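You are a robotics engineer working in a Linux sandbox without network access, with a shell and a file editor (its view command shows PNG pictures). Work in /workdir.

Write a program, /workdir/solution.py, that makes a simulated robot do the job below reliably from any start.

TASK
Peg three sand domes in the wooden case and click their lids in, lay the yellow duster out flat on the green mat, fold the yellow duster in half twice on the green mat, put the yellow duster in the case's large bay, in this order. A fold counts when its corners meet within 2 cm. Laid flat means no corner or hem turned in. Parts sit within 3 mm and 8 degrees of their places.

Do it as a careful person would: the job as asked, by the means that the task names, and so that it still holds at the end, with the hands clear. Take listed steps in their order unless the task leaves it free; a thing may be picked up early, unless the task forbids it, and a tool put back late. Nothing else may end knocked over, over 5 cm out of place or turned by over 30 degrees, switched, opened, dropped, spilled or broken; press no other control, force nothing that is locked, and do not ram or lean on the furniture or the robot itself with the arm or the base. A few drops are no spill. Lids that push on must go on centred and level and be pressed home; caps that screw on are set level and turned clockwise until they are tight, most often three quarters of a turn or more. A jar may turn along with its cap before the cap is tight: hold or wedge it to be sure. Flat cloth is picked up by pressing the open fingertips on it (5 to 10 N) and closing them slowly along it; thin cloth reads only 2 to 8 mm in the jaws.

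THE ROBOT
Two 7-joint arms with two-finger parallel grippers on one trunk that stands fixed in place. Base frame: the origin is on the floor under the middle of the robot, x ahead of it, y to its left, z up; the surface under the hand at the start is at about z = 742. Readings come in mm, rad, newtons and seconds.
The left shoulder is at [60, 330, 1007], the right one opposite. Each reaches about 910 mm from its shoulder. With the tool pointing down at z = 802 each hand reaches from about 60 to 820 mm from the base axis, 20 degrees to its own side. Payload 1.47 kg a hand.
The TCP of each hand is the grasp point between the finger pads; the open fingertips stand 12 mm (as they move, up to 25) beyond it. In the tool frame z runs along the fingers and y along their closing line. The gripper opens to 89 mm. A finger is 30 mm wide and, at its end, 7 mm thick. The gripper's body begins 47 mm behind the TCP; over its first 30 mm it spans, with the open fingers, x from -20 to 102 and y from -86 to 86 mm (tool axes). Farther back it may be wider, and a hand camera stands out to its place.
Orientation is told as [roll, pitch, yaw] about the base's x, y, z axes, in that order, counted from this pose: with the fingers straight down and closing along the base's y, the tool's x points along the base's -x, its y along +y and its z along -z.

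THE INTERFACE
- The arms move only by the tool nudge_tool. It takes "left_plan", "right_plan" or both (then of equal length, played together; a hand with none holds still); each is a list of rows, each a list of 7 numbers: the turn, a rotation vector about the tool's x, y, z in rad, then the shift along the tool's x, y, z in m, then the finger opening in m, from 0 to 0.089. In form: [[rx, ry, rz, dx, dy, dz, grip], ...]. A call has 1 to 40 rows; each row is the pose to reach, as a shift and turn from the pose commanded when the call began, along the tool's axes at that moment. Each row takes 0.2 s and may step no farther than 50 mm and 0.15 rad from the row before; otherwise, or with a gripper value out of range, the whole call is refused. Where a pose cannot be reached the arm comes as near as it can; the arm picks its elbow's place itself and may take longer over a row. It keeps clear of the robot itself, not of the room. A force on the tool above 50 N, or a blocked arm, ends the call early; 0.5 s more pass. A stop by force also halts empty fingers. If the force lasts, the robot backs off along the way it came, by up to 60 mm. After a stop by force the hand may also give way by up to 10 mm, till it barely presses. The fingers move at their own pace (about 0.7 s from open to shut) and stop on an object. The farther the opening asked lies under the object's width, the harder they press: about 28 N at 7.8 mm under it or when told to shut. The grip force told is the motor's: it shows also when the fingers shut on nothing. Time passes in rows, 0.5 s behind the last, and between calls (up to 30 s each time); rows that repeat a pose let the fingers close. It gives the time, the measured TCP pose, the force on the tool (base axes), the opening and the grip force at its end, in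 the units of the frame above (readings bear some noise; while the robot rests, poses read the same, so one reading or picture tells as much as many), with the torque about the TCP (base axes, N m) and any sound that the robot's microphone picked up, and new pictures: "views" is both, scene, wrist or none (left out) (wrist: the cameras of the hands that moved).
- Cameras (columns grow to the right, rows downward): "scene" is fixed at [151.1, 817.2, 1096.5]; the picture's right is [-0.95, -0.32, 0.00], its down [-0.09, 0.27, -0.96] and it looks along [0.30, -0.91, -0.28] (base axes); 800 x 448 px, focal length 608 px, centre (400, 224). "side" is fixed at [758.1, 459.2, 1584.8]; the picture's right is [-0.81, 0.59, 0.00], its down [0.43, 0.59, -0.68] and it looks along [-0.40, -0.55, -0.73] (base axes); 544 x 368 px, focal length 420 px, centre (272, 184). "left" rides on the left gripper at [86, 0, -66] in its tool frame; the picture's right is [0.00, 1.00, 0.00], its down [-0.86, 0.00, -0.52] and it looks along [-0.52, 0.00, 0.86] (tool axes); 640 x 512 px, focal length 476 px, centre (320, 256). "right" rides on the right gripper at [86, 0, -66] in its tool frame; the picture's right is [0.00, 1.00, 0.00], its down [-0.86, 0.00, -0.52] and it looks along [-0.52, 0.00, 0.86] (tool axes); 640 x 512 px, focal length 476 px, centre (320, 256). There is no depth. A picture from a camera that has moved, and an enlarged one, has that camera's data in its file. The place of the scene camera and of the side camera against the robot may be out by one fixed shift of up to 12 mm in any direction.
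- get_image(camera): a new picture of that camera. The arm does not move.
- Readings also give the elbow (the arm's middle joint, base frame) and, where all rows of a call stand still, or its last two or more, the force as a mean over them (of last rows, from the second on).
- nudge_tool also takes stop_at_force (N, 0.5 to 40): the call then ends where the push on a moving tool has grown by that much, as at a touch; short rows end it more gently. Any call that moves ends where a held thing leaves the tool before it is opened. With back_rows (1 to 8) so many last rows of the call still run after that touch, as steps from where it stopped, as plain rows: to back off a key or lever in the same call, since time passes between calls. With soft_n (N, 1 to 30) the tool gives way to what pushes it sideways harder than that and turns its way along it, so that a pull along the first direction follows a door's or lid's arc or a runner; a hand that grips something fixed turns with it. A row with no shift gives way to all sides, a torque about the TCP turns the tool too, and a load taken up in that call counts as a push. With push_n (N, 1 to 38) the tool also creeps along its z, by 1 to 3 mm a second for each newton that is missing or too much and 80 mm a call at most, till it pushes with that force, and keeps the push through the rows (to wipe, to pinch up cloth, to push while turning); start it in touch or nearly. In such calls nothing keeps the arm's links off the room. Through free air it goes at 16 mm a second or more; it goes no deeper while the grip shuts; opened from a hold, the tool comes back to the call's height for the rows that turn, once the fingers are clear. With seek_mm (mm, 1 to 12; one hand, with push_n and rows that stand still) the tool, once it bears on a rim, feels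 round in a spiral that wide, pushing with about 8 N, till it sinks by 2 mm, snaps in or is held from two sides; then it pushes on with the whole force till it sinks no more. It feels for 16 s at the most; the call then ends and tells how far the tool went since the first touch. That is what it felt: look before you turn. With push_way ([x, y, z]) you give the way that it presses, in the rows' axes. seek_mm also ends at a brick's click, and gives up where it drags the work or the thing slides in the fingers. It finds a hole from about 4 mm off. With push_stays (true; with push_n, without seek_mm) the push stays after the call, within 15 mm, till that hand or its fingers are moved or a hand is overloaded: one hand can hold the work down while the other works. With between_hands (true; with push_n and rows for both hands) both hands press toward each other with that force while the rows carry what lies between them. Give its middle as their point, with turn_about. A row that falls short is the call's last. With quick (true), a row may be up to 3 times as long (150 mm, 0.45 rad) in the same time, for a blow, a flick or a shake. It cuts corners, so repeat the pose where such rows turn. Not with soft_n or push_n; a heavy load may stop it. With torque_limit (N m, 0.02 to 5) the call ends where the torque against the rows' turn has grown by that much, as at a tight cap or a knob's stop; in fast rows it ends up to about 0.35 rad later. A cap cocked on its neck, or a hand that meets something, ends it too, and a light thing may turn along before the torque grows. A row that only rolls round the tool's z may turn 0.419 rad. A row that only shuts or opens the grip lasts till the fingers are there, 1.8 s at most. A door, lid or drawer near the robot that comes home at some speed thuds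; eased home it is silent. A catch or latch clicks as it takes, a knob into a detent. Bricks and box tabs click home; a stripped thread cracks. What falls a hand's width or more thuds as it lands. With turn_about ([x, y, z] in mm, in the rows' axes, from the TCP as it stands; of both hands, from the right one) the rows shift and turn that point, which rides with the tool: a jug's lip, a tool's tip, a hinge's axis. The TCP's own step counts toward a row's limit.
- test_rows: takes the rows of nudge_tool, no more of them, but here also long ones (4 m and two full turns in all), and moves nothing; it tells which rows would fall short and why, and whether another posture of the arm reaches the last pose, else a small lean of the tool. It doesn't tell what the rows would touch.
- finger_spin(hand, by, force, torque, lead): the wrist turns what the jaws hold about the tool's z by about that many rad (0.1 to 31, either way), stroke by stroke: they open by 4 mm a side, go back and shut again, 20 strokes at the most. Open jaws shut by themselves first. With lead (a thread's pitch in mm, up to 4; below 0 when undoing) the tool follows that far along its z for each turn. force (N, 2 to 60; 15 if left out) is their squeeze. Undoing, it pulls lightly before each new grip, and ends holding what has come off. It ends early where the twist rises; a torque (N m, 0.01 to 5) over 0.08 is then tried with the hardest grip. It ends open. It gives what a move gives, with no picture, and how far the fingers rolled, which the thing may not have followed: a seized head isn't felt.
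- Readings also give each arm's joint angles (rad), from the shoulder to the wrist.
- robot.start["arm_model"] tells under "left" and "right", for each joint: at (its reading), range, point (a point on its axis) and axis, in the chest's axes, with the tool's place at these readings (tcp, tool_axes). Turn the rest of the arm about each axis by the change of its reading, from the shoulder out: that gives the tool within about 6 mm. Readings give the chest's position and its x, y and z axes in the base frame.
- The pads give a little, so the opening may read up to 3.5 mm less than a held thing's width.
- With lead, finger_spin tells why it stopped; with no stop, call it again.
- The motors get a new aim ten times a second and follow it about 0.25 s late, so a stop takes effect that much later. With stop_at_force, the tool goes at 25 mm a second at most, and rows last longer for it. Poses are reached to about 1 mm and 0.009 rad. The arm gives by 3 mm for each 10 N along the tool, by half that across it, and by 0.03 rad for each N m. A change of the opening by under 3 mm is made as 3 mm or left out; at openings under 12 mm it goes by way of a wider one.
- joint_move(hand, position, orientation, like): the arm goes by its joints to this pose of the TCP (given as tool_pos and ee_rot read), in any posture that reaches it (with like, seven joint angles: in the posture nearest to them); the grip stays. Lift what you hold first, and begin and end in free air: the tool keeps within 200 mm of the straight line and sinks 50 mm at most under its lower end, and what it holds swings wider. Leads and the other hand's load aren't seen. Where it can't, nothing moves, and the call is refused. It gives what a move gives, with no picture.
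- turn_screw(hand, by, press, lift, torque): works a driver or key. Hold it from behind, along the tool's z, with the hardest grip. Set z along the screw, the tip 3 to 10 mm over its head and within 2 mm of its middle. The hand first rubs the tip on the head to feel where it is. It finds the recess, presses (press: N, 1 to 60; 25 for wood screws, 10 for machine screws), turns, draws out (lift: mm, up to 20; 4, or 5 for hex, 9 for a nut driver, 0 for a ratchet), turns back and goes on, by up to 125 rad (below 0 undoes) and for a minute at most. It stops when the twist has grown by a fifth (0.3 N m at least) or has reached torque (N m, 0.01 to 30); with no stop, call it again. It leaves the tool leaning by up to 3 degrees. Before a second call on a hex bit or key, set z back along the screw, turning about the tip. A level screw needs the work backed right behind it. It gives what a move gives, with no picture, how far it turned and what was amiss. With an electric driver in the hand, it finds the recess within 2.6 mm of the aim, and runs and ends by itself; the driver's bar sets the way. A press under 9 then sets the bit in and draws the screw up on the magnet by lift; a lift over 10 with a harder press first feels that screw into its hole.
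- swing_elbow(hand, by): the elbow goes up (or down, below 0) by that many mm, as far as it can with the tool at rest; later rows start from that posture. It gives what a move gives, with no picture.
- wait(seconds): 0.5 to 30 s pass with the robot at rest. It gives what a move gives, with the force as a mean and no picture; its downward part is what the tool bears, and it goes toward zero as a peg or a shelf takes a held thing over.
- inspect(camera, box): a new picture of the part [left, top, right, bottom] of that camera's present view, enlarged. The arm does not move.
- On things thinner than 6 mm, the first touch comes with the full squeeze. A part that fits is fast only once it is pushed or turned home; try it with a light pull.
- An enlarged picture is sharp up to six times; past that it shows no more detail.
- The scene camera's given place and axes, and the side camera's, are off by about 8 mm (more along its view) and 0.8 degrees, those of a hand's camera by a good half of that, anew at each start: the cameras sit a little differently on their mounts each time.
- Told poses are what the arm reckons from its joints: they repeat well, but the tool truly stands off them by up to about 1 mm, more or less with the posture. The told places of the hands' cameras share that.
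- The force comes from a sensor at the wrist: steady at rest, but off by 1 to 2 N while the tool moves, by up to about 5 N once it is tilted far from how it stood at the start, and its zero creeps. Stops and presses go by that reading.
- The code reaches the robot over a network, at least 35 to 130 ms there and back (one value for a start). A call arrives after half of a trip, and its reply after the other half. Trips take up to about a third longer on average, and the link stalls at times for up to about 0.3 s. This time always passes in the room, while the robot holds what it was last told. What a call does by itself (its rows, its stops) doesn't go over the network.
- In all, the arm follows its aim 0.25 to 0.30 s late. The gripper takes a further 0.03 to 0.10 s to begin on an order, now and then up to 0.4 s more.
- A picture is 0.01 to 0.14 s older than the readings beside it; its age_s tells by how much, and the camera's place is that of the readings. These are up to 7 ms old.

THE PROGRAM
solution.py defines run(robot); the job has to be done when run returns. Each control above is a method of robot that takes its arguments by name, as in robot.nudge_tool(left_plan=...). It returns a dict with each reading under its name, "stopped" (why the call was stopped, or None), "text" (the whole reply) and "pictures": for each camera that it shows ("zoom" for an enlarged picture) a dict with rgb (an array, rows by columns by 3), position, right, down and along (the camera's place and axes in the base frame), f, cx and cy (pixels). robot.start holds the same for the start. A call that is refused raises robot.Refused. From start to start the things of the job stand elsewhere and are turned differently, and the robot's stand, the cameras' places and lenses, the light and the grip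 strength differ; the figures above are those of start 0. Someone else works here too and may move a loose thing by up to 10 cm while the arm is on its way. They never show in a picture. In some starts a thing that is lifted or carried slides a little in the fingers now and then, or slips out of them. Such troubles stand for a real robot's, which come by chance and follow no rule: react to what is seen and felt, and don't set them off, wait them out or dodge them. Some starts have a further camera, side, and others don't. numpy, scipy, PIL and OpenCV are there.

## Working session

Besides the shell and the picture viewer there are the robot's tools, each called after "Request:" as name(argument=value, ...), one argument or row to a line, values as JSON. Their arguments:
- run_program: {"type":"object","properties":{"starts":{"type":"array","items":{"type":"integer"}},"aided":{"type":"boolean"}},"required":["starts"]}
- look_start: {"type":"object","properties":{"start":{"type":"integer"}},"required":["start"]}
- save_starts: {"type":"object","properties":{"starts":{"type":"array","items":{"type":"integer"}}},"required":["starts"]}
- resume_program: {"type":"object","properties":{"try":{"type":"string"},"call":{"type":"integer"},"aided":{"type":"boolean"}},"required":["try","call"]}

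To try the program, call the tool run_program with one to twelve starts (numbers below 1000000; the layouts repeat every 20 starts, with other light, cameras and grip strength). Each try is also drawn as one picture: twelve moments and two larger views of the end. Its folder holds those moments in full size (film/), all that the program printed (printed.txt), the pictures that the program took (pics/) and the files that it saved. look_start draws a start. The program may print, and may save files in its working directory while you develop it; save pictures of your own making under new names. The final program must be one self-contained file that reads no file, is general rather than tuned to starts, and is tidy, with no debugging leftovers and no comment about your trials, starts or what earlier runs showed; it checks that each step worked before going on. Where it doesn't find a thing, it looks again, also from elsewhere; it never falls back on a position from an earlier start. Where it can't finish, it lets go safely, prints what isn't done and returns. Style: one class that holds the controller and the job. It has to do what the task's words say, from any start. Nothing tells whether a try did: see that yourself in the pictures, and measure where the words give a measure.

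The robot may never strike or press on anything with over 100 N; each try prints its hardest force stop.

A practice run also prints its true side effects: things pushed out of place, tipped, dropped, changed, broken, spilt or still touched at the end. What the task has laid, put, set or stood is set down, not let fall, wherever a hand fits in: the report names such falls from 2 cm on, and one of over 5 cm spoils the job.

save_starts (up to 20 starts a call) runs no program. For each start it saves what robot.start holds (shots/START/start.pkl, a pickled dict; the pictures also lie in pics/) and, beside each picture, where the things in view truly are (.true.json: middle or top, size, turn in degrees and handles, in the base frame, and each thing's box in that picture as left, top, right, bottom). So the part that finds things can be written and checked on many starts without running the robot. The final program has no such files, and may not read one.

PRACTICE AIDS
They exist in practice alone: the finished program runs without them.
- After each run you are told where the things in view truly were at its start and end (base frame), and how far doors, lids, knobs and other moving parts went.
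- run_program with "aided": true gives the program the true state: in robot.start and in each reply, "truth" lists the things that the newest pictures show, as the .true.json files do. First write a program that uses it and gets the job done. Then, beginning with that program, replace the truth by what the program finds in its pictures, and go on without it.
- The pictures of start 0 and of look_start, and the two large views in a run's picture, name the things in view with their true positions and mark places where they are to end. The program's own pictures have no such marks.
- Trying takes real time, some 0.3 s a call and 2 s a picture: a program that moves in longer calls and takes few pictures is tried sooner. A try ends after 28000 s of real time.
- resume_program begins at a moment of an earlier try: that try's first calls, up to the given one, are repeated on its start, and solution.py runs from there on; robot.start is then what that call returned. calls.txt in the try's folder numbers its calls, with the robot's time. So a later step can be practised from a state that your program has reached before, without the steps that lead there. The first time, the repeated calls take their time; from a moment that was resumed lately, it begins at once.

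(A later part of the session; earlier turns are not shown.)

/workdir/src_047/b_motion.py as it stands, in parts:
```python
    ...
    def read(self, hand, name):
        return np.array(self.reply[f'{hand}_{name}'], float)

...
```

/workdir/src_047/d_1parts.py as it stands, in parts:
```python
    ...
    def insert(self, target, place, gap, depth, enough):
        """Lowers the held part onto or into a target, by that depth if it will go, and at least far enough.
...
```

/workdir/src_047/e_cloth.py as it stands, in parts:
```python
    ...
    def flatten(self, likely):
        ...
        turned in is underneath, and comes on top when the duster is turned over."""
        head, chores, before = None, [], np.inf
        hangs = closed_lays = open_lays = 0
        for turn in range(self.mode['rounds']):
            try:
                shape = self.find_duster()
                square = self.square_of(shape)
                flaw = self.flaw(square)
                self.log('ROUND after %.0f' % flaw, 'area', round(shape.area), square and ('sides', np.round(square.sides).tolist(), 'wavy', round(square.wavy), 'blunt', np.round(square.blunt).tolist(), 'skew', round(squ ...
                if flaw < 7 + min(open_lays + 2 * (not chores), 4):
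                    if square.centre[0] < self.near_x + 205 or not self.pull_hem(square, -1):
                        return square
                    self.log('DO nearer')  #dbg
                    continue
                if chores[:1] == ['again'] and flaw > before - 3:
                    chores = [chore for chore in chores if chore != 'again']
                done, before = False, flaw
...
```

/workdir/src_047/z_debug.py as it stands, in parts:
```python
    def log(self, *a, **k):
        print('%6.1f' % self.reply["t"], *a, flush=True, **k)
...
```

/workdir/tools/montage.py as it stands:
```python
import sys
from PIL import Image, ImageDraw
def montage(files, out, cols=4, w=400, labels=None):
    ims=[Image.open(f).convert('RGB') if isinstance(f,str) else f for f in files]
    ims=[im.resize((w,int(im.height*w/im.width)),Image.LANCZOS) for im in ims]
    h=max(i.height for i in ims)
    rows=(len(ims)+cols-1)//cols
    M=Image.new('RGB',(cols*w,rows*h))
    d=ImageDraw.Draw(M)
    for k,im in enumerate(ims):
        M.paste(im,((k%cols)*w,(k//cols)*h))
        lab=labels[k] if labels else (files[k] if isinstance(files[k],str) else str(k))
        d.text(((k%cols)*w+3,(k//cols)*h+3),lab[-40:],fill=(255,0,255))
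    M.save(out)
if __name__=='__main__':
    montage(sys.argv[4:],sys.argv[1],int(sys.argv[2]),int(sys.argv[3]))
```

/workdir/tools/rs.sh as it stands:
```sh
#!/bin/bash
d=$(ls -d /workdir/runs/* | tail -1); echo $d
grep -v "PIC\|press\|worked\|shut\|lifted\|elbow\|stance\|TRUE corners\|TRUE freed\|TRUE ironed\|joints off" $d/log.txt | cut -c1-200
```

```bash
cd /workdir; tools/rs.sh | grep -v "astride\|way \|^.*end [lr] "; d=$(ls -d runs/* | tail -1); python3 tools/montage.py tmp/a.png 3 400 $(ls $d/p*_{raw_right,fold2_right,zfold2_right}.png)
```

```text
/workdir/runs/051_start104
 240.2 GAPS fold1 [[168, -3, 1], [168, -2, 3], [-170, -1, 3], [-167, 5, 1]] near [2.0, 2.0, 7.0, 7.0] max 338
 247.6 corner left 23 72 [ 343. -171.] [ 344. -170.]
 261.9   TRUE pinched [[672, -174, 1], [671, -172, 3], [358, -187, 53], [351, -181, 24]]
 265.7 corner right 18 62 [ 342. -328.] [ 335. -320.]
 270.7 STOPPED stopped in row 3 (right hand): the held thing left the tool; the commanded pose is now the measured one []
 273.3   TRUE pinched [[668, -174, 1], [667, -173, 3], [357, -194, 52], [357, -197, 21]]
 275.9 pull 0.0 0.0 [2.9, 2.6]
 278.2 pull 0.2 0.0 [2.9, 1.9]
 280.5 pull 0.5 0.0 [2.9, 1.9]
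 283.0 pull 0.2 0.0 [2.9, 1.9]
 283.0 far {'left': [682.0, -176.0], 'right': [680.0, -335.0]} {'left': [-10.0, 4.0], 'right': [-13.0, 4.0]}
 284.9 pull 0.7 0.0 [2.9, 1.9]
 284.9   TRUE end [[672, -176, 1], [671, -174, 3], [649, -184, 46], [658, -212, 34]]
 288.9 GAPS freed [[6, -3, 1], [4, -1, 3], [0, 8, 8], [-10, -4, 29]] near [3.0, 3.0, 11.0, 26.0] max 32
 290.1   TRUE back 48 [[672, -176, 1], [671, -175, 3], [671, -177, 7], [663, -187, 28]]
 291.2   TRUE back 40 [[672, -176, 1], [671, -175, 3], [676, -186, 5], [668, -195, 27]]
 292.2   TRUE back 32 [[672, -176, 1], [671, -174, 3], [680, -196, 4], [672, -203, 25]]
 293.3   TRUE back 24 [[672, -177, 1], [671, -175, 3], [684, -204, 4], [675, -212, 26]]
 293.3   TRUE end [[672, -177, 1], [671, -175, 3], [684, -204, 4], [675, -212, 26]]
 297.0 GAPS freed [[-4, 15, 1], [-4, 17, 3], [8, -12, 4], [0, -19, 26]] near [3.0, 3.0, 25.0, 25.0] max 43
 299.8 FOLDED raw [165. 156.] over [[5.0, -1.0], [8.0, 3.0]] wavy 7 blunt [6.0, 6.0, 9.0, 3.0] skew 16 rucks 28
 299.8 GAPS raw [[-4, 15, 1], [-4, 17, 3], [8, -12, 4], [0, -19, 26]] near [3.0, 3.0, 25.0, 25.0] max 43
 309.4 ironed r [648.5, -207.0, 764.1] o[-4.03, 0.03, 0.03] F[-0.9, -0.7, 2.9] w73.9 ff1.2
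 310.6 GAPS ironed [[-5, 13, 1], [-6, 16, 3], [8, -14, 1], [2, -16, 16]] near [4.0, 4.0, 16.0, 16.0] max 35
 313.7 FOLDED fold2 [165. 156.] over [[5.0, 1.0], [9.0, 3.0]] wavy 8 blunt [6.0, 7.0, 11.0, 3.0] skew 18 rucks 0
 313.7 GAPS fold2 [[-5, 13, 1], [-6, 16, 3], [8, -14, 1], [2, -16, 16]] near [4.0, 4.0, 16.0, 16.0] max 35
```

View /workdir/tmp/a.png

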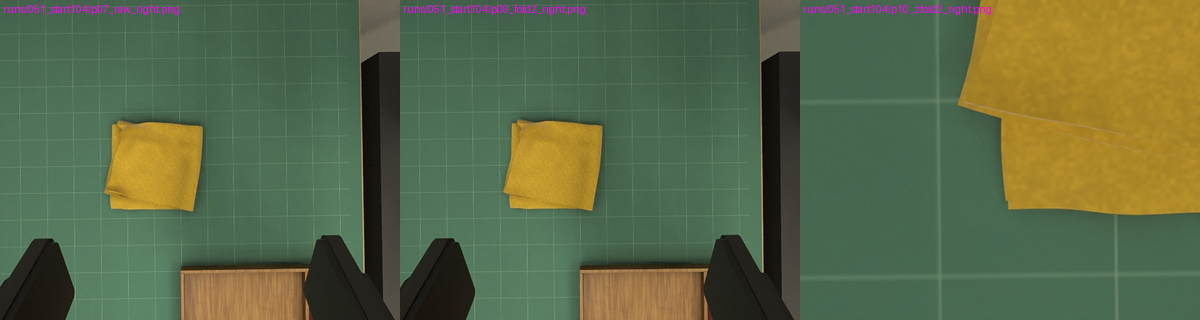

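```bash
cd /workdir; for s in 046_start101 046_start112 046_start115 047_start120 047_start131 047_start137 047_start135 047_start123; do echo "== $s"; grep -E "ROUND|DO |TROUBLE|FLAT|MISS|RELAY|STOPPED" runs/$s/log.txt | sed -E "s/\('sides'.*'wavy', ([0-9]+), 'blunt', (\[[^]]*\]).*/w\1/; s/ROUND after/R/; s/area/a/; s/stopped in row [0-9]+//; s/; the commanded pose.*//; s/array//g; s/^ *([0-9]+)\.[0-9]/\1/" | cut -c1-75 | awk '{ if ($2=="DO") printf " %s%s%s |", $3,$4,$5; else if ($2=="R") printf " %s:f%s,a%d", $1,$3,$5/1000; else printf "\n   %s\n", $0}' ; echo; done
```

```text
== 046_start101
 46:f299,a24 one | 71:finf,a46 ends | 108:f178,a53 hem+1 | 139:f58,a83 hem-1 | 170:f22,a97 1 | 182:f19,a102 stroke | 209:f13,a99 again | 237:f3,a103 nearer | 248:f3,a104
   248 FLAT

   270 RELAY

   282 RELAY

   282 TROUBLE! the lower corners do not lie out
 294:f153,a52 hem+1 |
   306 MISS ['right'] {'left': (2.8), 'right': (0.)}

   313 MISS ['right'] {'right': (1.5)}
 348:f164,a49 hem-1 |
   360 MISS ['right'] {'left': (2.), 'right': (3.5)}

   371 MISS ['right'] {'right': (3.5)}
 401:f125,a60 one | 428:f216,a31 ends | 466:f67,a78 hem+1 | 499:f39,a100 hem-1 |
   511 MISS ['right'] {'left': (2.), 'right': (0.)}
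 538:f64,a96 1 | 551:f48,a100 stroke | 582:f111,a58 one | 607:f242,a30 ends | 644:f153,a52 one | 678:finf,a33 ends | 710:f163,a50 hem+1 | 744:f13,a99 hem-1 |
== 046_start112
 37:f306,a26 one |
   48 MISS ['right'] {'right': (0.8)}
 78:f147,a43 ends | 114:f148,a50 hem+1 | 145:finf,a52 hem-1 | 186:f118,a67 one | 214:f248,a28 ends | 252:finf,a35 hem-1 | 293:finf,a36 one | 320:f201,a35 ends | 351:f155,a50 hem+1 | 384:f40,a90 hem-1 | 417:f48,a88 1 | 431:f26,a95 stroke | 462:f35,a93 hem-1over | 491:f73,a79 hem+1 | 525:f24,a95 hem+1 | 557:f23,a95 hem-1over | 586:f79,a78 hem+1 | 621:f27,a94 hem-1 | 654:f32,a93 1 | 667:f27,a95 stroke | 696:f35,a92 hem-1over | 725:f74,a79 hem+1 | 757:f25,a95 hem-1 |
== 046_start115
 33:finf,a22 one | 60:finf,a35 ends | 108:finf,a51 hem+1 | 139:finf,a54 one | 168:f239,a33 ends | 210:f239,a31 hem-1 | 248:f221,a32 hem+1 | 281:f217,a30 one | 307:f189,a36 ends | 347:finf,a49 hem+1 |
   361 MISS ['left'] {'left': (0.), 'right': (2.3)}
 389:f41,a90 hem-1 | 424:f15,a102 1 | 437:f15,a103 stroke | 467:f11,a104 again | 496:f18,a98 -1 | 511:f13,a101 hem-1over | 546:f51,a87 stroke | 573:f57,a85 1 | 585:f47,a88 hem+1 | 617:f11,a102 hem-1 | 655:f30,a94 1 | 667:f7,a104 nearer | 679:f5,a104
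   679 FLAT

   692 MISS ['right'] {'left': (2.3), 'right': (1.6)}

   698 TROUBLE! a pinch missed

== 047_start120
 40:f302,a21 one |
   51 MISS ['right'] {'right': (1.4)}
 85:f144,a46 ends | 120:finf,a52 hem+1 |
   131 MISS ['right'] {'left': (2.5), 'right': (0.7)}
 164:f14,a100 hem-1 | 196:f26,a102 1 | 208:f25,a103 stroke | 237:f20,a100 again | 267:f19,a100 -1 | 280:f20,a101 hem-1over | 315:f54,a86 stroke | 344:f48,a89 again | 372:f16,a98 again | 400:f20,a97 1 | 412:f40,a93 hem-1 |
   428 STOPPED  (right hand): the held thing left the tool

   428 TROUBLE  (right hand): the held thing left the tool
 442:finf,a26 one |
   456 STOPPED  (right hand): the held thing left the tool

   456 TROUBLE  (right hand): the held thing left the tool
 460:f305,a25 one |
   474 STOPPED  (right hand): the held thing left the tool

   474 TROUBLE  (right hand): the held thing left the tool
 478:f306,a24 one |
   494 STOPPED  (right hand): the held thing left the tool

   494 TROUBLE  (right hand): the held thing left the tool
 498:f248,a22 one | 524:finf,a38 ends |
   538 STOPPED  (left hand): the arm was blocked

   538 TROUBLE  (left hand): the arm was blocked
 551:f231,a32 one |
   565 STOPPED  (right hand): the held thing left the tool

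   565 TROUBLE  (right hand): the held thing left the tool
 569:finf,a28 one | 597:finf,a42 ends |
   617 STOPPED  (left hand): the held thing left the tool

   617 TROUBLE  (left hand): the held thing left the tool
 629:f304,a27 one |
== 047_start131
 34:f314,a21 one | 60:f224,a31 ends | 104:f202,a46 hem+1 | 143:f52,a85 hem-1 |
   159 MISS ['left'] {'left': (0.), 'right': (2.5)}
 188:f49,a87 1 | 204:f47,a88 stroke | 234:f38,a95 again | 263:f34,a96 again | 302:f23,a94 -1 | 316:f28,a96 hem-1 | 360:f22,a99 1 | 373:f11,a102 stroke | 408:f11,a102 -1 | 420:f11,a103 hem-1over | 457:f60,a84 stroke | 486:f72,a81 hem+1 |
   494 STOPPED  (right hand): the force on the tool passed its limit at 50 N (

   494 TROUBLE  (right hand): the force on the tool passed its limit at 50 N (
 503:f65,a82 one | 534:f209,a34 ends | 567:f138,a57 hem-1 |
   582 MISS ['left'] {'left': (10.9), 'right': (2.8)}

   593 MISS ['left'] {'left': (12.)}
 634:f158,a51 hem+1 |
== 047_start137
 45:f299,a26 one | 77:finf,a39 ends |
   96 MISS ['left'] {'left': (0.), 'right': (3.1)}
 124:finf,a44 hem+1 | 156:f19,a99 hem-1 | 191:f26,a103 1 | 204:f17,a103 stroke | 234:f29,a93 hem+1over | 272:f55,a86 stroke | 300:f46,a88 again | 328:f17,a99 again | 365:f111,a56 hem-1 | 401:f71,a80 hem+1 | 436:f19,a99 hem-1 |
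   450 MISS ['right'] {'left': (2.7), 'right': (1.6)}
 483:f46,a92 1 | 496:f41,a96 stroke | 529:f30,a92 again | 560:f163,a52 hem+1 | 598:f93,a69 one | 624:f204,a41 ends |
== 047_start135
 34:finf,a22 one | 62:finf,a40 ends | 108:finf,a53 hem+1 | 147:finf,a55 hem+1 | 181:f59,a84 hem-1 | 222:f68,a82 hem+1 | 262:f8,a102
   262 FLAT

   284 RELAY

   296 RELAY

   296 TROUBLE! the lower corners do not lie out
 310:f164,a52 hem+1 |
   318 TROUBLE a move was refused: it found no way there; nothing moved

   319 TROUBLE again a hand fell short of its aim

   320 TROUBLE again a hand fell short of its aim

   321 TROUBLE again a hand fell short of its aim

   322 TROUBLE again a hand fell short of its aim
 329:f165,a52 one | 360:finf,a40 ends | 396:finf,a48 hem+1 | 434:f22,a98 hem-1 | 470:f30,a100 1 | 485:f19,a101 stroke | 514:f30,a94 hem-1over | 550:f53,a85 stroke | 582:f15,a101 again | 606:f9,a101 1 | 618:f9,a104
   618 FLAT

== 047_start123
 48:f319,a22 one | 74:finf,a34 ends | 121:f202,a50 hem+1 | 156:f29,a94 hem-1 |
   173 MISS ['left'] {'left': (0.), 'right': (2.4)}
 204:f31,a93 1 | 219:f11,a102 stroke | 247:f12,a104 -1 | 258:f12,a105 hem-1over | 291:f56,a86 stroke | 317:f47,a89 again | 347:f40,a91 again | 372:f39,a91 1 | 385:f35,a93 hem+1 | 418:f10,a102
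   418 FLAT

   440 RELAY

   452 RELAY

   452 TROUBLE! the lower corners do not lie out
 467:f161,a49 hem+1 |
   479 MISS ['left', 'right'] {'left': (3.5), 'right': (0.)}

   492 STOPPED  (left hand): the held thing left the tool

   493 MISS ['left'] {'left': (0.), 'right': (2.)}
 526:finf,a43 hem-1 | 565:f58,a84
   575 STOPPED  (right hand): the force on the tool passed its limit at 50 N (

   575 TROUBLE  (right hand): the force on the tool passed its limit at 50 N (
 583:f45,a89 stroke | 610:f75,a82 hem+1 |
```

```bash
cd /workdir; cat > tools/rounds.py <<'EOF'
import re,sys,glob,json,ast
import numpy as np
def rounds(pattern):
    for d in sorted(glob.glob('/workdir/runs/'+pattern)):
        pic=tr=None; out=[]
        for l in open(d+'/log.txt'):
            if ' PIC ' in l: pic=l.split()[-1]
            if 'TRUE corners' in l: tr=l
            if 'ROUND after' in l:
                f=float(l.split()[3]); a=int(l.split()[5])
                m=re.search(r"'sides', (\[.*?\]), 'wavy', (\d+), 'blunt', (\[.*?\]), 'skew', (\d+)",l)
                r=dict(run=d.split('/')[-1],t=float(l.split()[0]),flaw=f,area=a,pic=d+'/'+pic+'.png',do=None,sq=m and [ast.literal_eval(g) for g in m.groups()])
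                if tr: r.update(open=float(re.search(r'open (\S+)',tr).group(1)),top=float(re.search(r'top (\S+)',tr).group(1)),c=ast.literal_eval(re.search(r'corners (\[\[.*?\]\])',tr).group(1)),dist=ast.literal_eval(tr.split('dist')[1].strip()))
                out.append(r)
            if out and out[-1]['do'] is None and (' DO ' in l or ' FLAT' in l): out[-1]['do']=''.join(l.split()[2:]) or 'FLAT'
        for k,r in enumerate(out):
            r['next']=out[k+1] if k+1<len(out) else None; r['prev']=out[k-1] if k else None
            yield r
if __name__=='__main__':
    import collections
    T=collections.defaultdict(list)
    for r in rounds(sys.argv[1]):
        if r['next'] and r['do']:
            f=r['flaw']; b='<15' if f<15 else '<30' if f<30 else '<65' if f<65 else 'open' if r['area']>70000 else 'closed'
            T[(r['do'],b)].append((min(r['next']['flaw'],200),r['next']['t']-r['t'],f))
    for k in sorted(T):
        v=np.array(T[k]); print(k,len(v),'dt %.0f'%np.median(v[:,1]),'next flaw q',np.round(np.percentile(v[:,0],(10,25,50,75,90))).tolist(),'<=11: %.0f%%'%(100*np.mean(v[:,0]<=11)))
EOF
python3 tools/rounds.py '04[3-7]_*'
```

```text
('-1', '<15') 15 dt 12 next flaw q [5.0, 10.0, 11.0, 12.0, 14.0] <=11: 53%
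('-1', '<30') 11 dt 13 next flaw q [10.0, 12.0, 16.0, 18.0, 20.0] <=11: 27%
('1', '<15') 25 dt 13 next flaw q [4.0, 5.0, 8.0, 10.0, 12.0] <=11: 80%
('1', '<30') 45 dt 13 next flaw q [5.0, 6.0, 14.0, 19.0, 24.0] <=11: 40%
('1', '<65') 40 dt 13 next flaw q [11.0, 20.0, 34.0, 42.0, 47.0] <=11: 18%
('FLAT', '<15') 36 dt 101 next flaw q [82.0, 164.0, 182.0, 200.0, 200.0] <=11: 11%
('again', '<15') 8 dt 29 next flaw q [5.0, 9.0, 15.0, 34.0, 94.0] <=11: 38%
('again', '<30') 9 dt 27 next flaw q [9.0, 9.0, 13.0, 19.0, 38.0] <=11: 33%
('again', '<65') 22 dt 28 next flaw q [16.0, 17.0, 28.0, 38.0, 46.0] <=11: 9%
('ends', 'closed') 122 dt 39 next flaw q [134.0, 161.0, 200.0, 200.0, 200.0] <=11: 0%
('hem+1', '<15') 5 dt 32 next flaw q [6.0, 8.0, 13.0, 13.0, 27.0] <=11: 40%
('hem+1', '<30') 6 dt 36 next flaw q [14.0, 15.0, 20.0, 22.0, 28.0] <=11: 0%
('hem+1', '<65') 8 dt 33 next flaw q [8.0, 11.0, 12.0, 17.0, 24.0] <=11: 50%
('hem+1', 'closed') 111 dt 36 next flaw q [13.0, 19.0, 47.0, 108.0, 200.0] <=11: 6%
('hem+1', 'open') 21 dt 34 next flaw q [8.0, 11.0, 25.0, 46.0, 57.0] <=11: 29%
('hem+1over', '<15') 6 dt 31 next flaw q [50.0, 51.0, 52.0, 56.0, 58.0] <=11: 0%
('hem+1over', '<30') 3 dt 31 next flaw q [55.0, 55.0, 55.0, 72.0, 81.0] <=11: 0%
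('hem+1over', '<65') 2 dt 33 next flaw q [56.0, 62.0, 70.0, 79.0, 84.0] <=11: 0%
('hem-1', '<15') 16 dt 35 next flaw q [6.0, 10.0, 12.0, 22.0, 26.0] <=11: 44%
('hem-1', '<30') 35 dt 34 next flaw q [9.0, 12.0, 21.0, 30.0, 44.0] <=11: 26%
('hem-1', '<65') 38 dt 34 next flaw q [13.0, 17.0, 22.0, 36.0, 58.0] <=11: 5%
('hem-1', 'closed') 25 dt 41 next flaw q [58.0, 72.0, 123.0, 169.0, 200.0] <=11: 4%
('hem-1', 'open') 18 dt 37 next flaw q [12.0, 17.0, 25.0, 64.0, 86.0] <=11: 6%
('hem-1over', '<15') 6 dt 34 next flaw q [52.0, 53.0, 56.0, 59.0, 66.0] <=11: 0%
('hem-1over', '<30') 6 dt 33 next flaw q [52.0, 54.0, 62.0, 72.0, 76.0] <=11: 0%
('hem-1over', '<65') 10 dt 32 next flaw q [52.0, 55.0, 65.0, 74.0, 76.0] <=11: 0%
('nearer', '<15') 32 dt 12 next flaw q [3.0, 3.0, 4.0, 4.0, 5.0] <=11: 100%
('one', 'closed') 133 dt 28 next flaw q [172.0, 200.0, 200.0, 200.0, 200.0] <=11: 0%
('one', 'open') 2 dt 29 next flaw q [200.0, 200.0, 200.0, 200.0, 200.0] <=11: 0%
('stroke', '<15') 24 dt 29 next flaw q [5.0, 6.0, 10.0, 12.0, 13.0] <=11: 62%
('stroke', '<30') 26 dt 29 next flaw q [12.0, 18.0, 26.0, 31.0, 34.0] <=11: 12%
('stroke', '<65') 37 dt 28 next flaw q [26.0, 36.0, 41.0, 52.0, 64.0] <=11: 5%
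```

```bash
cd /workdir; cat > tools/nf.py <<'EOF'
import sys; sys.path.insert(0,'/workdir/tools')
from rounds import *
from montage import montage
from PIL import Image
lo,hi=float(sys.argv[2]),float(sys.argv[3])
R=[r for r in rounds(sys.argv[1]) if lo<=r['flaw']<=hi and (len(sys.argv)<5 or r['prev']['do']==sys.argv[4])][:30]
ims=[];labs=[]
for r in R:
    im=Image.open(r['pic']).convert('RGB'); a=np.asarray(im).astype(int); m=(a[...,0]>a[...,2]*2.2)&(a[...,1]>a[...,2]*1.8)&(a[...,0]>100)
    y,x=np.median(np.argwhere(m),0); ims.append(im.crop((x-175,y-175,x+175,y+175)))
    labs.append('%s %d f%d o%.2f z%d %s>%s'%(r['run'][-3:],r['t'],r['flaw'],r['open'],r['top']-742,r['prev']['do'],r['do']))
montage(ims,'/workdir/tmp/a.png',6,270,labs)
EOF
python3 tools/nf.py '04[67]_*' 9 20
```

```text
(no output)
```

View /workdir/tmp/a.png

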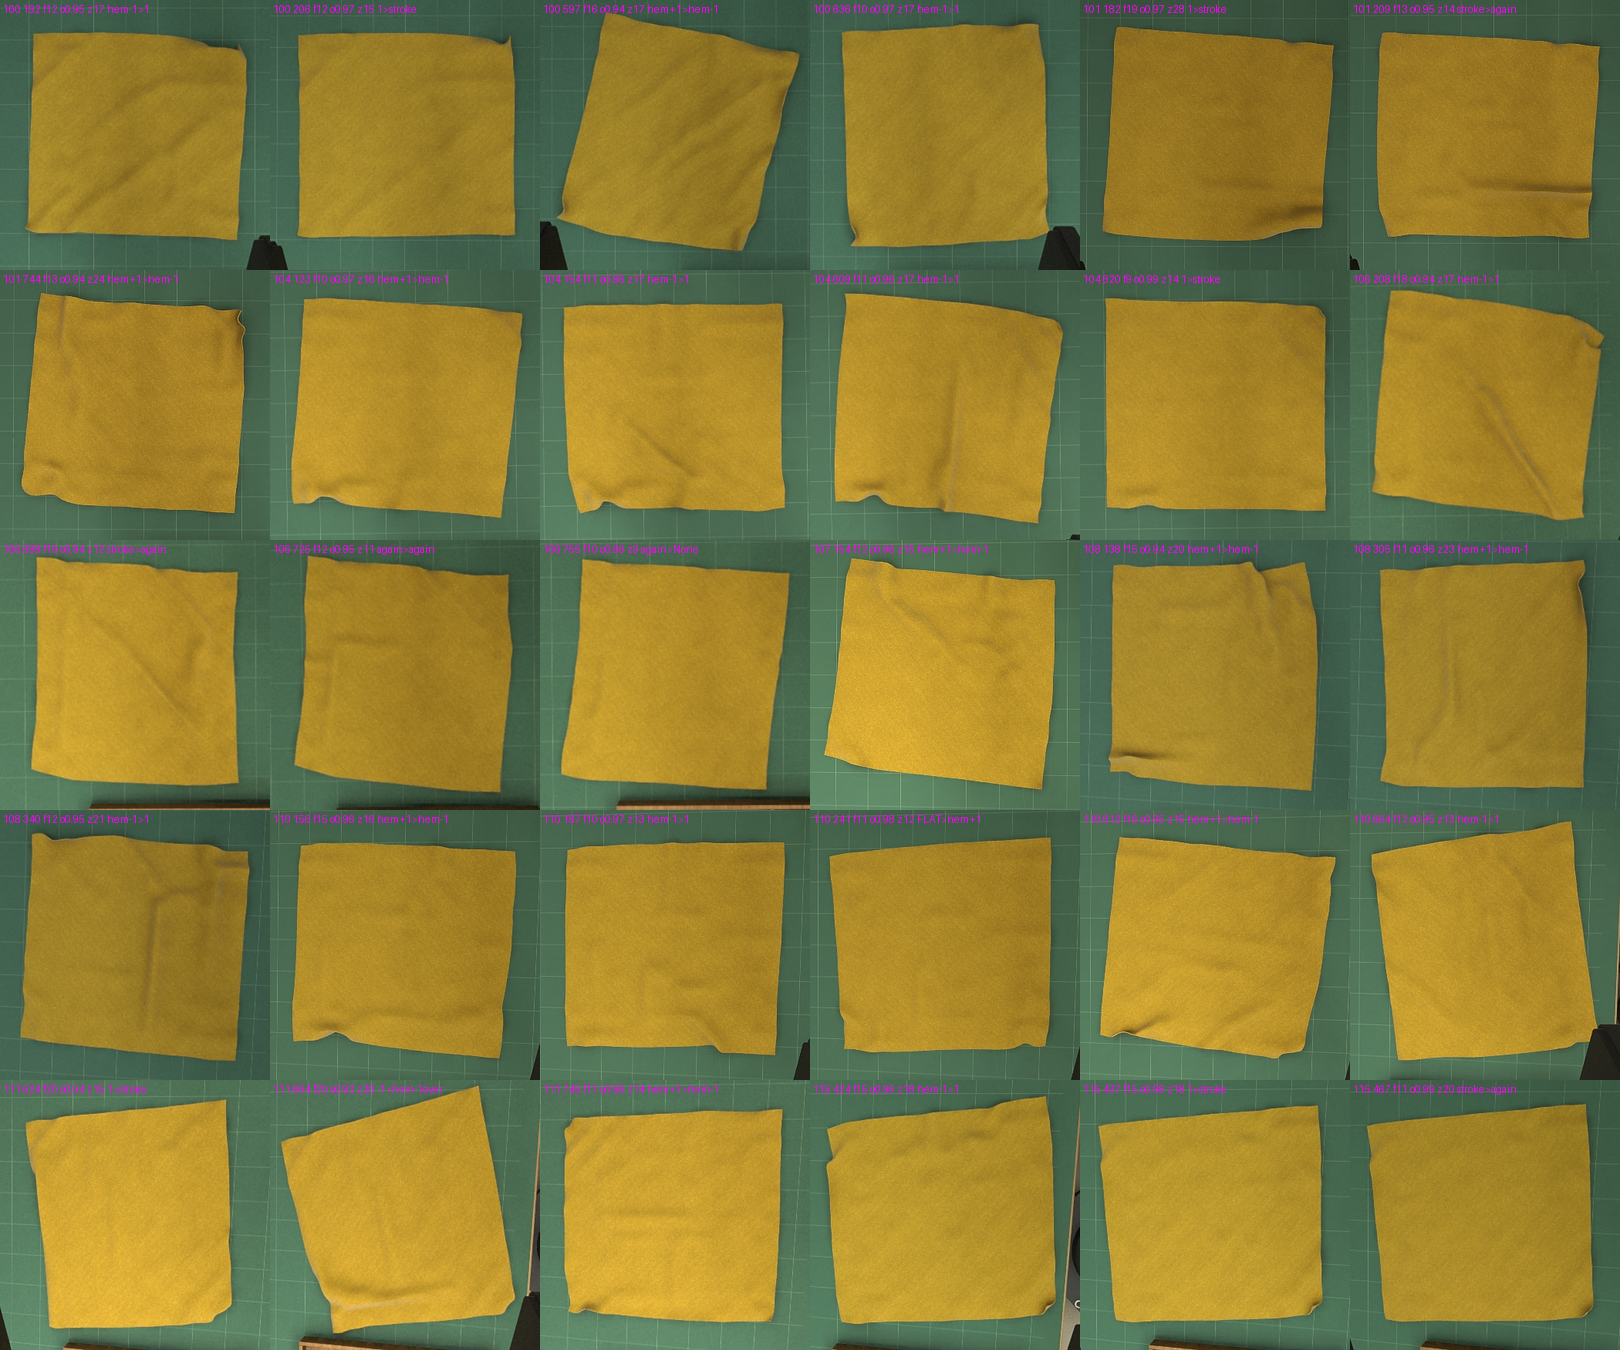

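```bash
cd /workdir; python3 tools/nf.py '04[7]_*' 21 64
```

```text
(no output)
```

View /workdir/tmp/a.png

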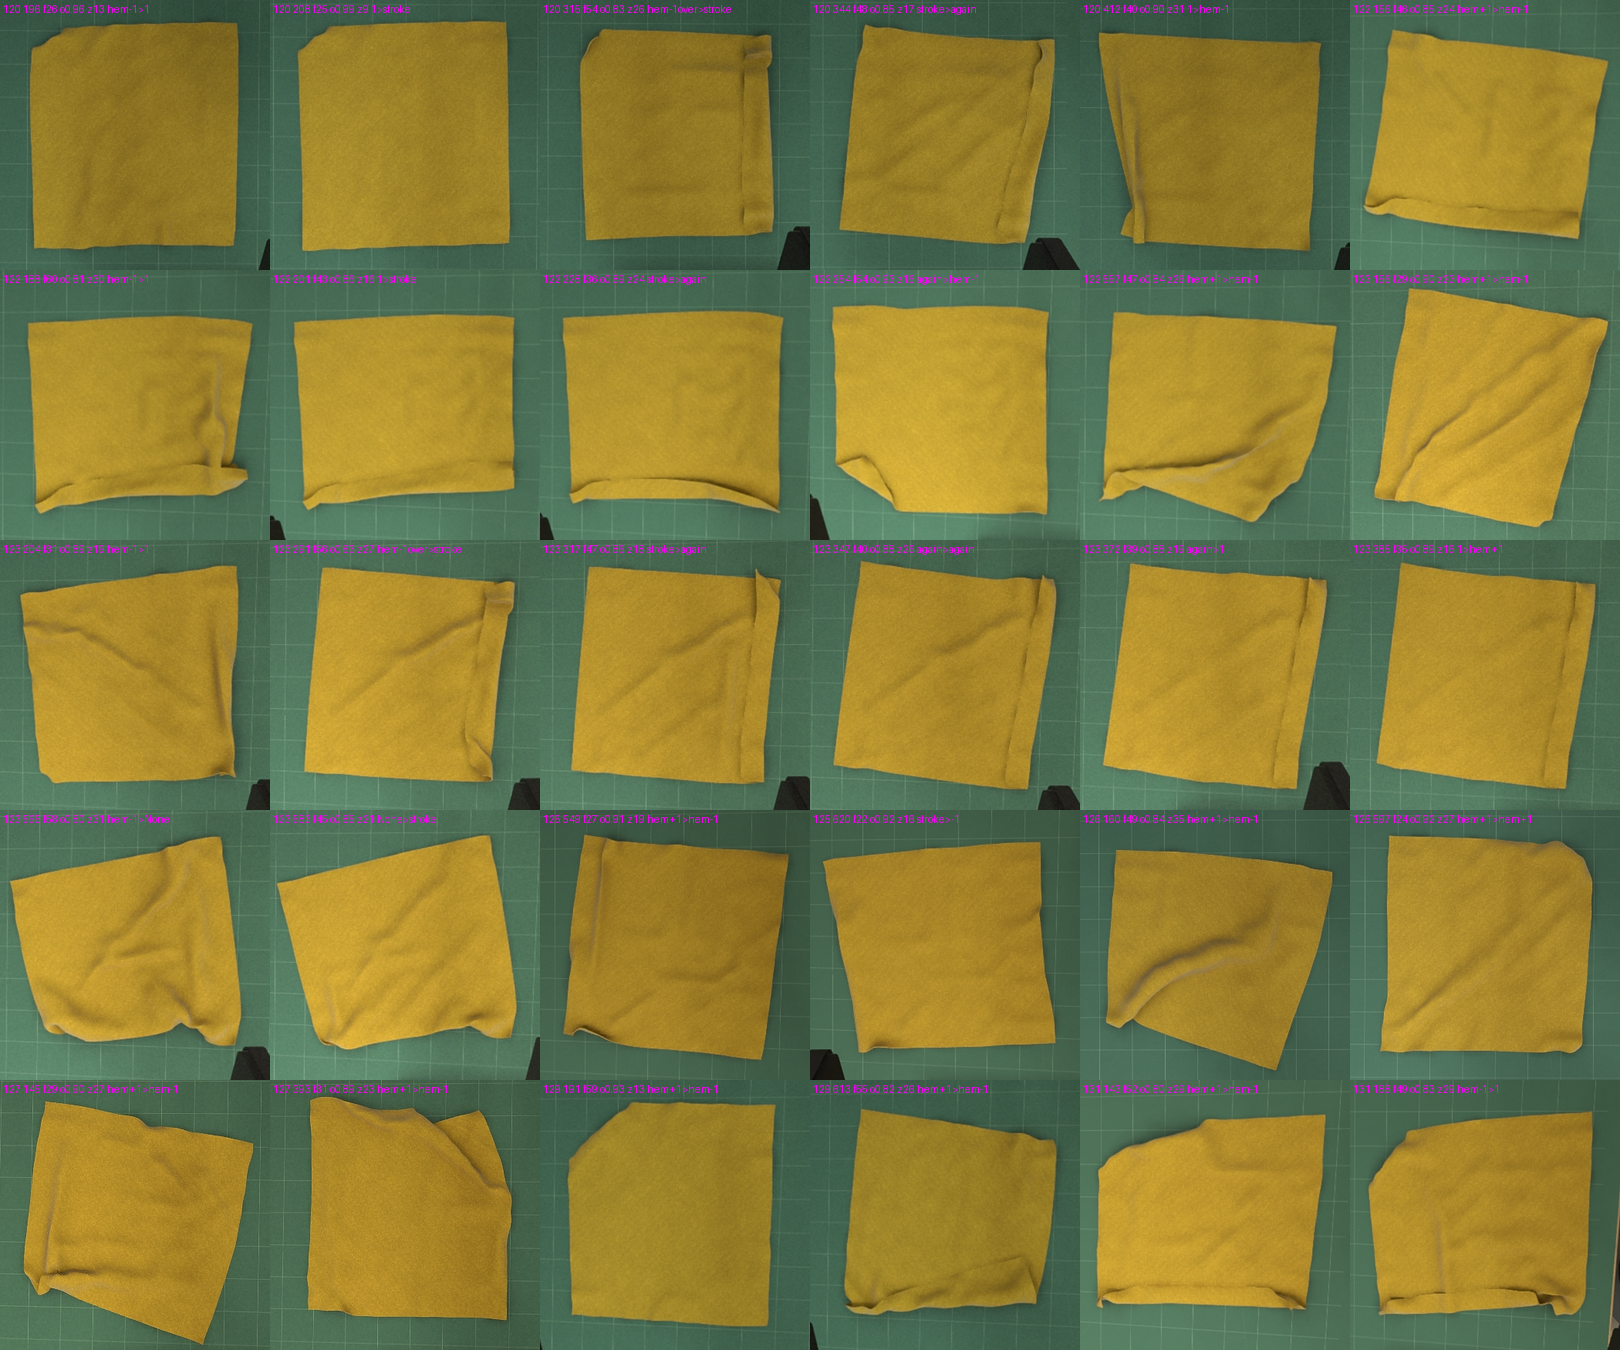

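```bash
cd /workdir; cat > tools/relay.py <<'EOF'
import sys,glob,re; sys.path.insert(0,'/workdir/tools')
from montage import montage
ims=[];labs=[]
for d in sorted(glob.glob('/workdir/runs/04[4-7]_*')):
    L=open(d+'/log.txt').read().split('\n'); last=None; top=None; first=True
    for i,l in enumerate(L):
        if ' PIC ' in l:
            n=l.split()[-1]
            if 'top' in n: top=n; first=True
            if 'corner' in n: last=n
        if 'RELAY' in l:
            c=[x for x in L[i-5:i] if ' corners [' in x or 'TRUE look' in x]
            print(d[-12:],re.sub(r'(\.\d)\d+',r'',' '.join(c)).replace('array','')[:260], 'next:', 'RELAY' if any('RELAY' in x for x in L[i+1:i+8]) else 'TROUBLE' if 'TROUBLE' in L[i+1] else 'ok')
            if first:
                k=int(last[1:3]) if last[3]=='_' else int(last[1:4])
                ims+=[d+'/'+top+'.png',d+'/p%02d_corner_left.png'%(k-1),d+'/'+last+'.png']; labs+=[d[-12:]]*3
            first=False
montage(ims[-30:],'/workdir/tmp/a.png',6,270,labs[-30:])
EOF
python3 tools/relay.py
```

```text
/045_start85  376.1 corners [405. -64.] 311 {'left': None, 'right': ([ 723, -106 ])}  376.1   TRUE look [[448, -124, 34], [674, -125, 36], [723, -105, 1], [430, -111, 1]] next: RELAY
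/045_start85  376.1   TRUE look [[448, -124, 34], [674, -125, 36], [723, -105, 1], [430, -111, 1]]  386.6 corners [405. -64.] 311 {'left': None, 'right': ([ 721, -104])}  386.6   TRUE look [[449, -124, 34], [674, -126, 36], [721, -103, 1], [428, -114, 1]] next: RELAY
/045_start85  386.6   TRUE look [[449, -124, 34], [674, -126, 36], [721, -103, 1], [428, -114, 1]]  397.2 corners [405. -64.] 311 {'left': None, 'right': ([ 720, -102])}  397.2   TRUE look [[448, -124, 34], [674, -125, 36], [720, -101, 1], [427, -113, 1]] next: TROUBLE
/045_start94  359.5 corners [431. -17.] 328 {'left': None, 'right': ([743, -40])}  359.5   TRUE look [[507, -63, 1], [476, -81, 32], [718, -79, 35], [725, -45, 1]] next: RELAY
/045_start94  359.5   TRUE look [[507, -63, 1], [476, -81, 32], [718, -79, 35], [725, -45, 1]]  369.9 corners [431. -17.] 328 {'left': None, 'right': None}  369.9   TRUE look [[497, -76, 1], [477, -81, 33], [717, -79, 34], [726, -35, 1]] next: RELAY
/045_start94  369.9   TRUE look [[497, -76, 1], [477, -81, 33], [717, -79, 34], [726, -35, 1]]  379.8 corners [431. -17.] 328 {'left': ([446, -57]), 'right': None}  379.8   TRUE look [[493, -75, 1], [477, -81, 33], [717, -78, 34], [721, -34, 1]] next: TROUBLE
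/045_start98  815.8 corners [429. -21.] 334 {'left': ([407, -44]), 'right': None}  815.8   TRUE look [[408, -45, 3], [466, -86, 38], [712, -88, 56], [742, -30, 1]] next: RELAY
/045_start98  815.8   TRUE look [[408, -45, 3], [466, -86, 38], [712, -88, 56], [742, -30, 1]]  827.4 corners [429. -21.] 334 {'left': ([405, -43]), 'right': None}  827.4   TRUE look [[405, -45, 4], [466, -85, 36], [713, -88, 56], [740, -27, 1]] next: ok
046_start101  270.8 corners [ 365. -170.] 334 {'left': ([ 378, -196]), 'right': ([ 712, -227])}  270.8   TRUE look [[709, -232, 1], [663, -236, 41], [417, -233, 32], [383, -194, 1]] next: RELAY
046_start101  270.8   TRUE look [[709, -232, 1], [663, -236, 41], [417, -233, 32], [383, -194, 1]]  282.4 corners [ 365. -170.] 334 {'left': ([ 379, -197]), 'right': ([ 713, -229])}  282.4   TRUE look [[711, -232, 1], [662, -237, 41], [418, -233, 32], [384, -195, 1]] next: TROUBLE
047_start123  440.8 corners [408. -73.] 328 {'left': ([ 404, -101]), 'right': ([ 735, -127])}  440.8   TRUE look [[408, -99, 5], [444, -136, 39], [694, -133, 35], [738, -138, 1]] next: RELAY
047_start123  440.8   TRUE look [[408, -99, 5], [444, -136, 39], [694, -133, 35], [738, -138, 1]]  452.8 corners [408. -73.] 328 {'left': ([ 404, -103]), 'right': ([ 736, -130])}  452.8   TRUE look [[408, -101, 5], [445, -135, 38], [694, -133, 36], [739, -139, 1]] next: TROUBLE
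047_start127  523.6 corners [ 384. -114.] 336 {'left': None, 'right': ([ 743 , -164])}  523.6   TRUE look [[420, -113, 5], [437, -172, 32], [675, -175, 35], [743, -175, 4]] next: RELAY
047_start127  523.6   TRUE look [[420, -113, 5], [437, -172, 32], [675, -175, 35], [743, -175, 4]]  534.8 corners [ 384. -114.] 336 {'left': None, 'right': ([ 746, -173])}  534.8   TRUE look [[433, -131, 1], [435, -172, 31], [676, -175, 35], [746, -179, 2]] next: TROUBLE
047_start135  284.6 corners [432. -22.] 309 {'left': ([447, -53]), 'right': ([760 , -82])}  284.6   TRUE look [[485, -86, 32], [696, -83, 35], [763, -86, 1], [453, -52, 1]] next: RELAY
047_start135  284.6   TRUE look [[485, -86, 32], [696, -83, 35], [763, -86, 1], [453, -52, 1]]  296.7 corners [432. -22.] 309 {'left': ([445, -55]), 'right': ([759, -81])}  296.7   TRUE look [[486, -87, 32], [697, -82, 34], [762, -84, 1], [451, -53, 1]] next: TROUBLE
```

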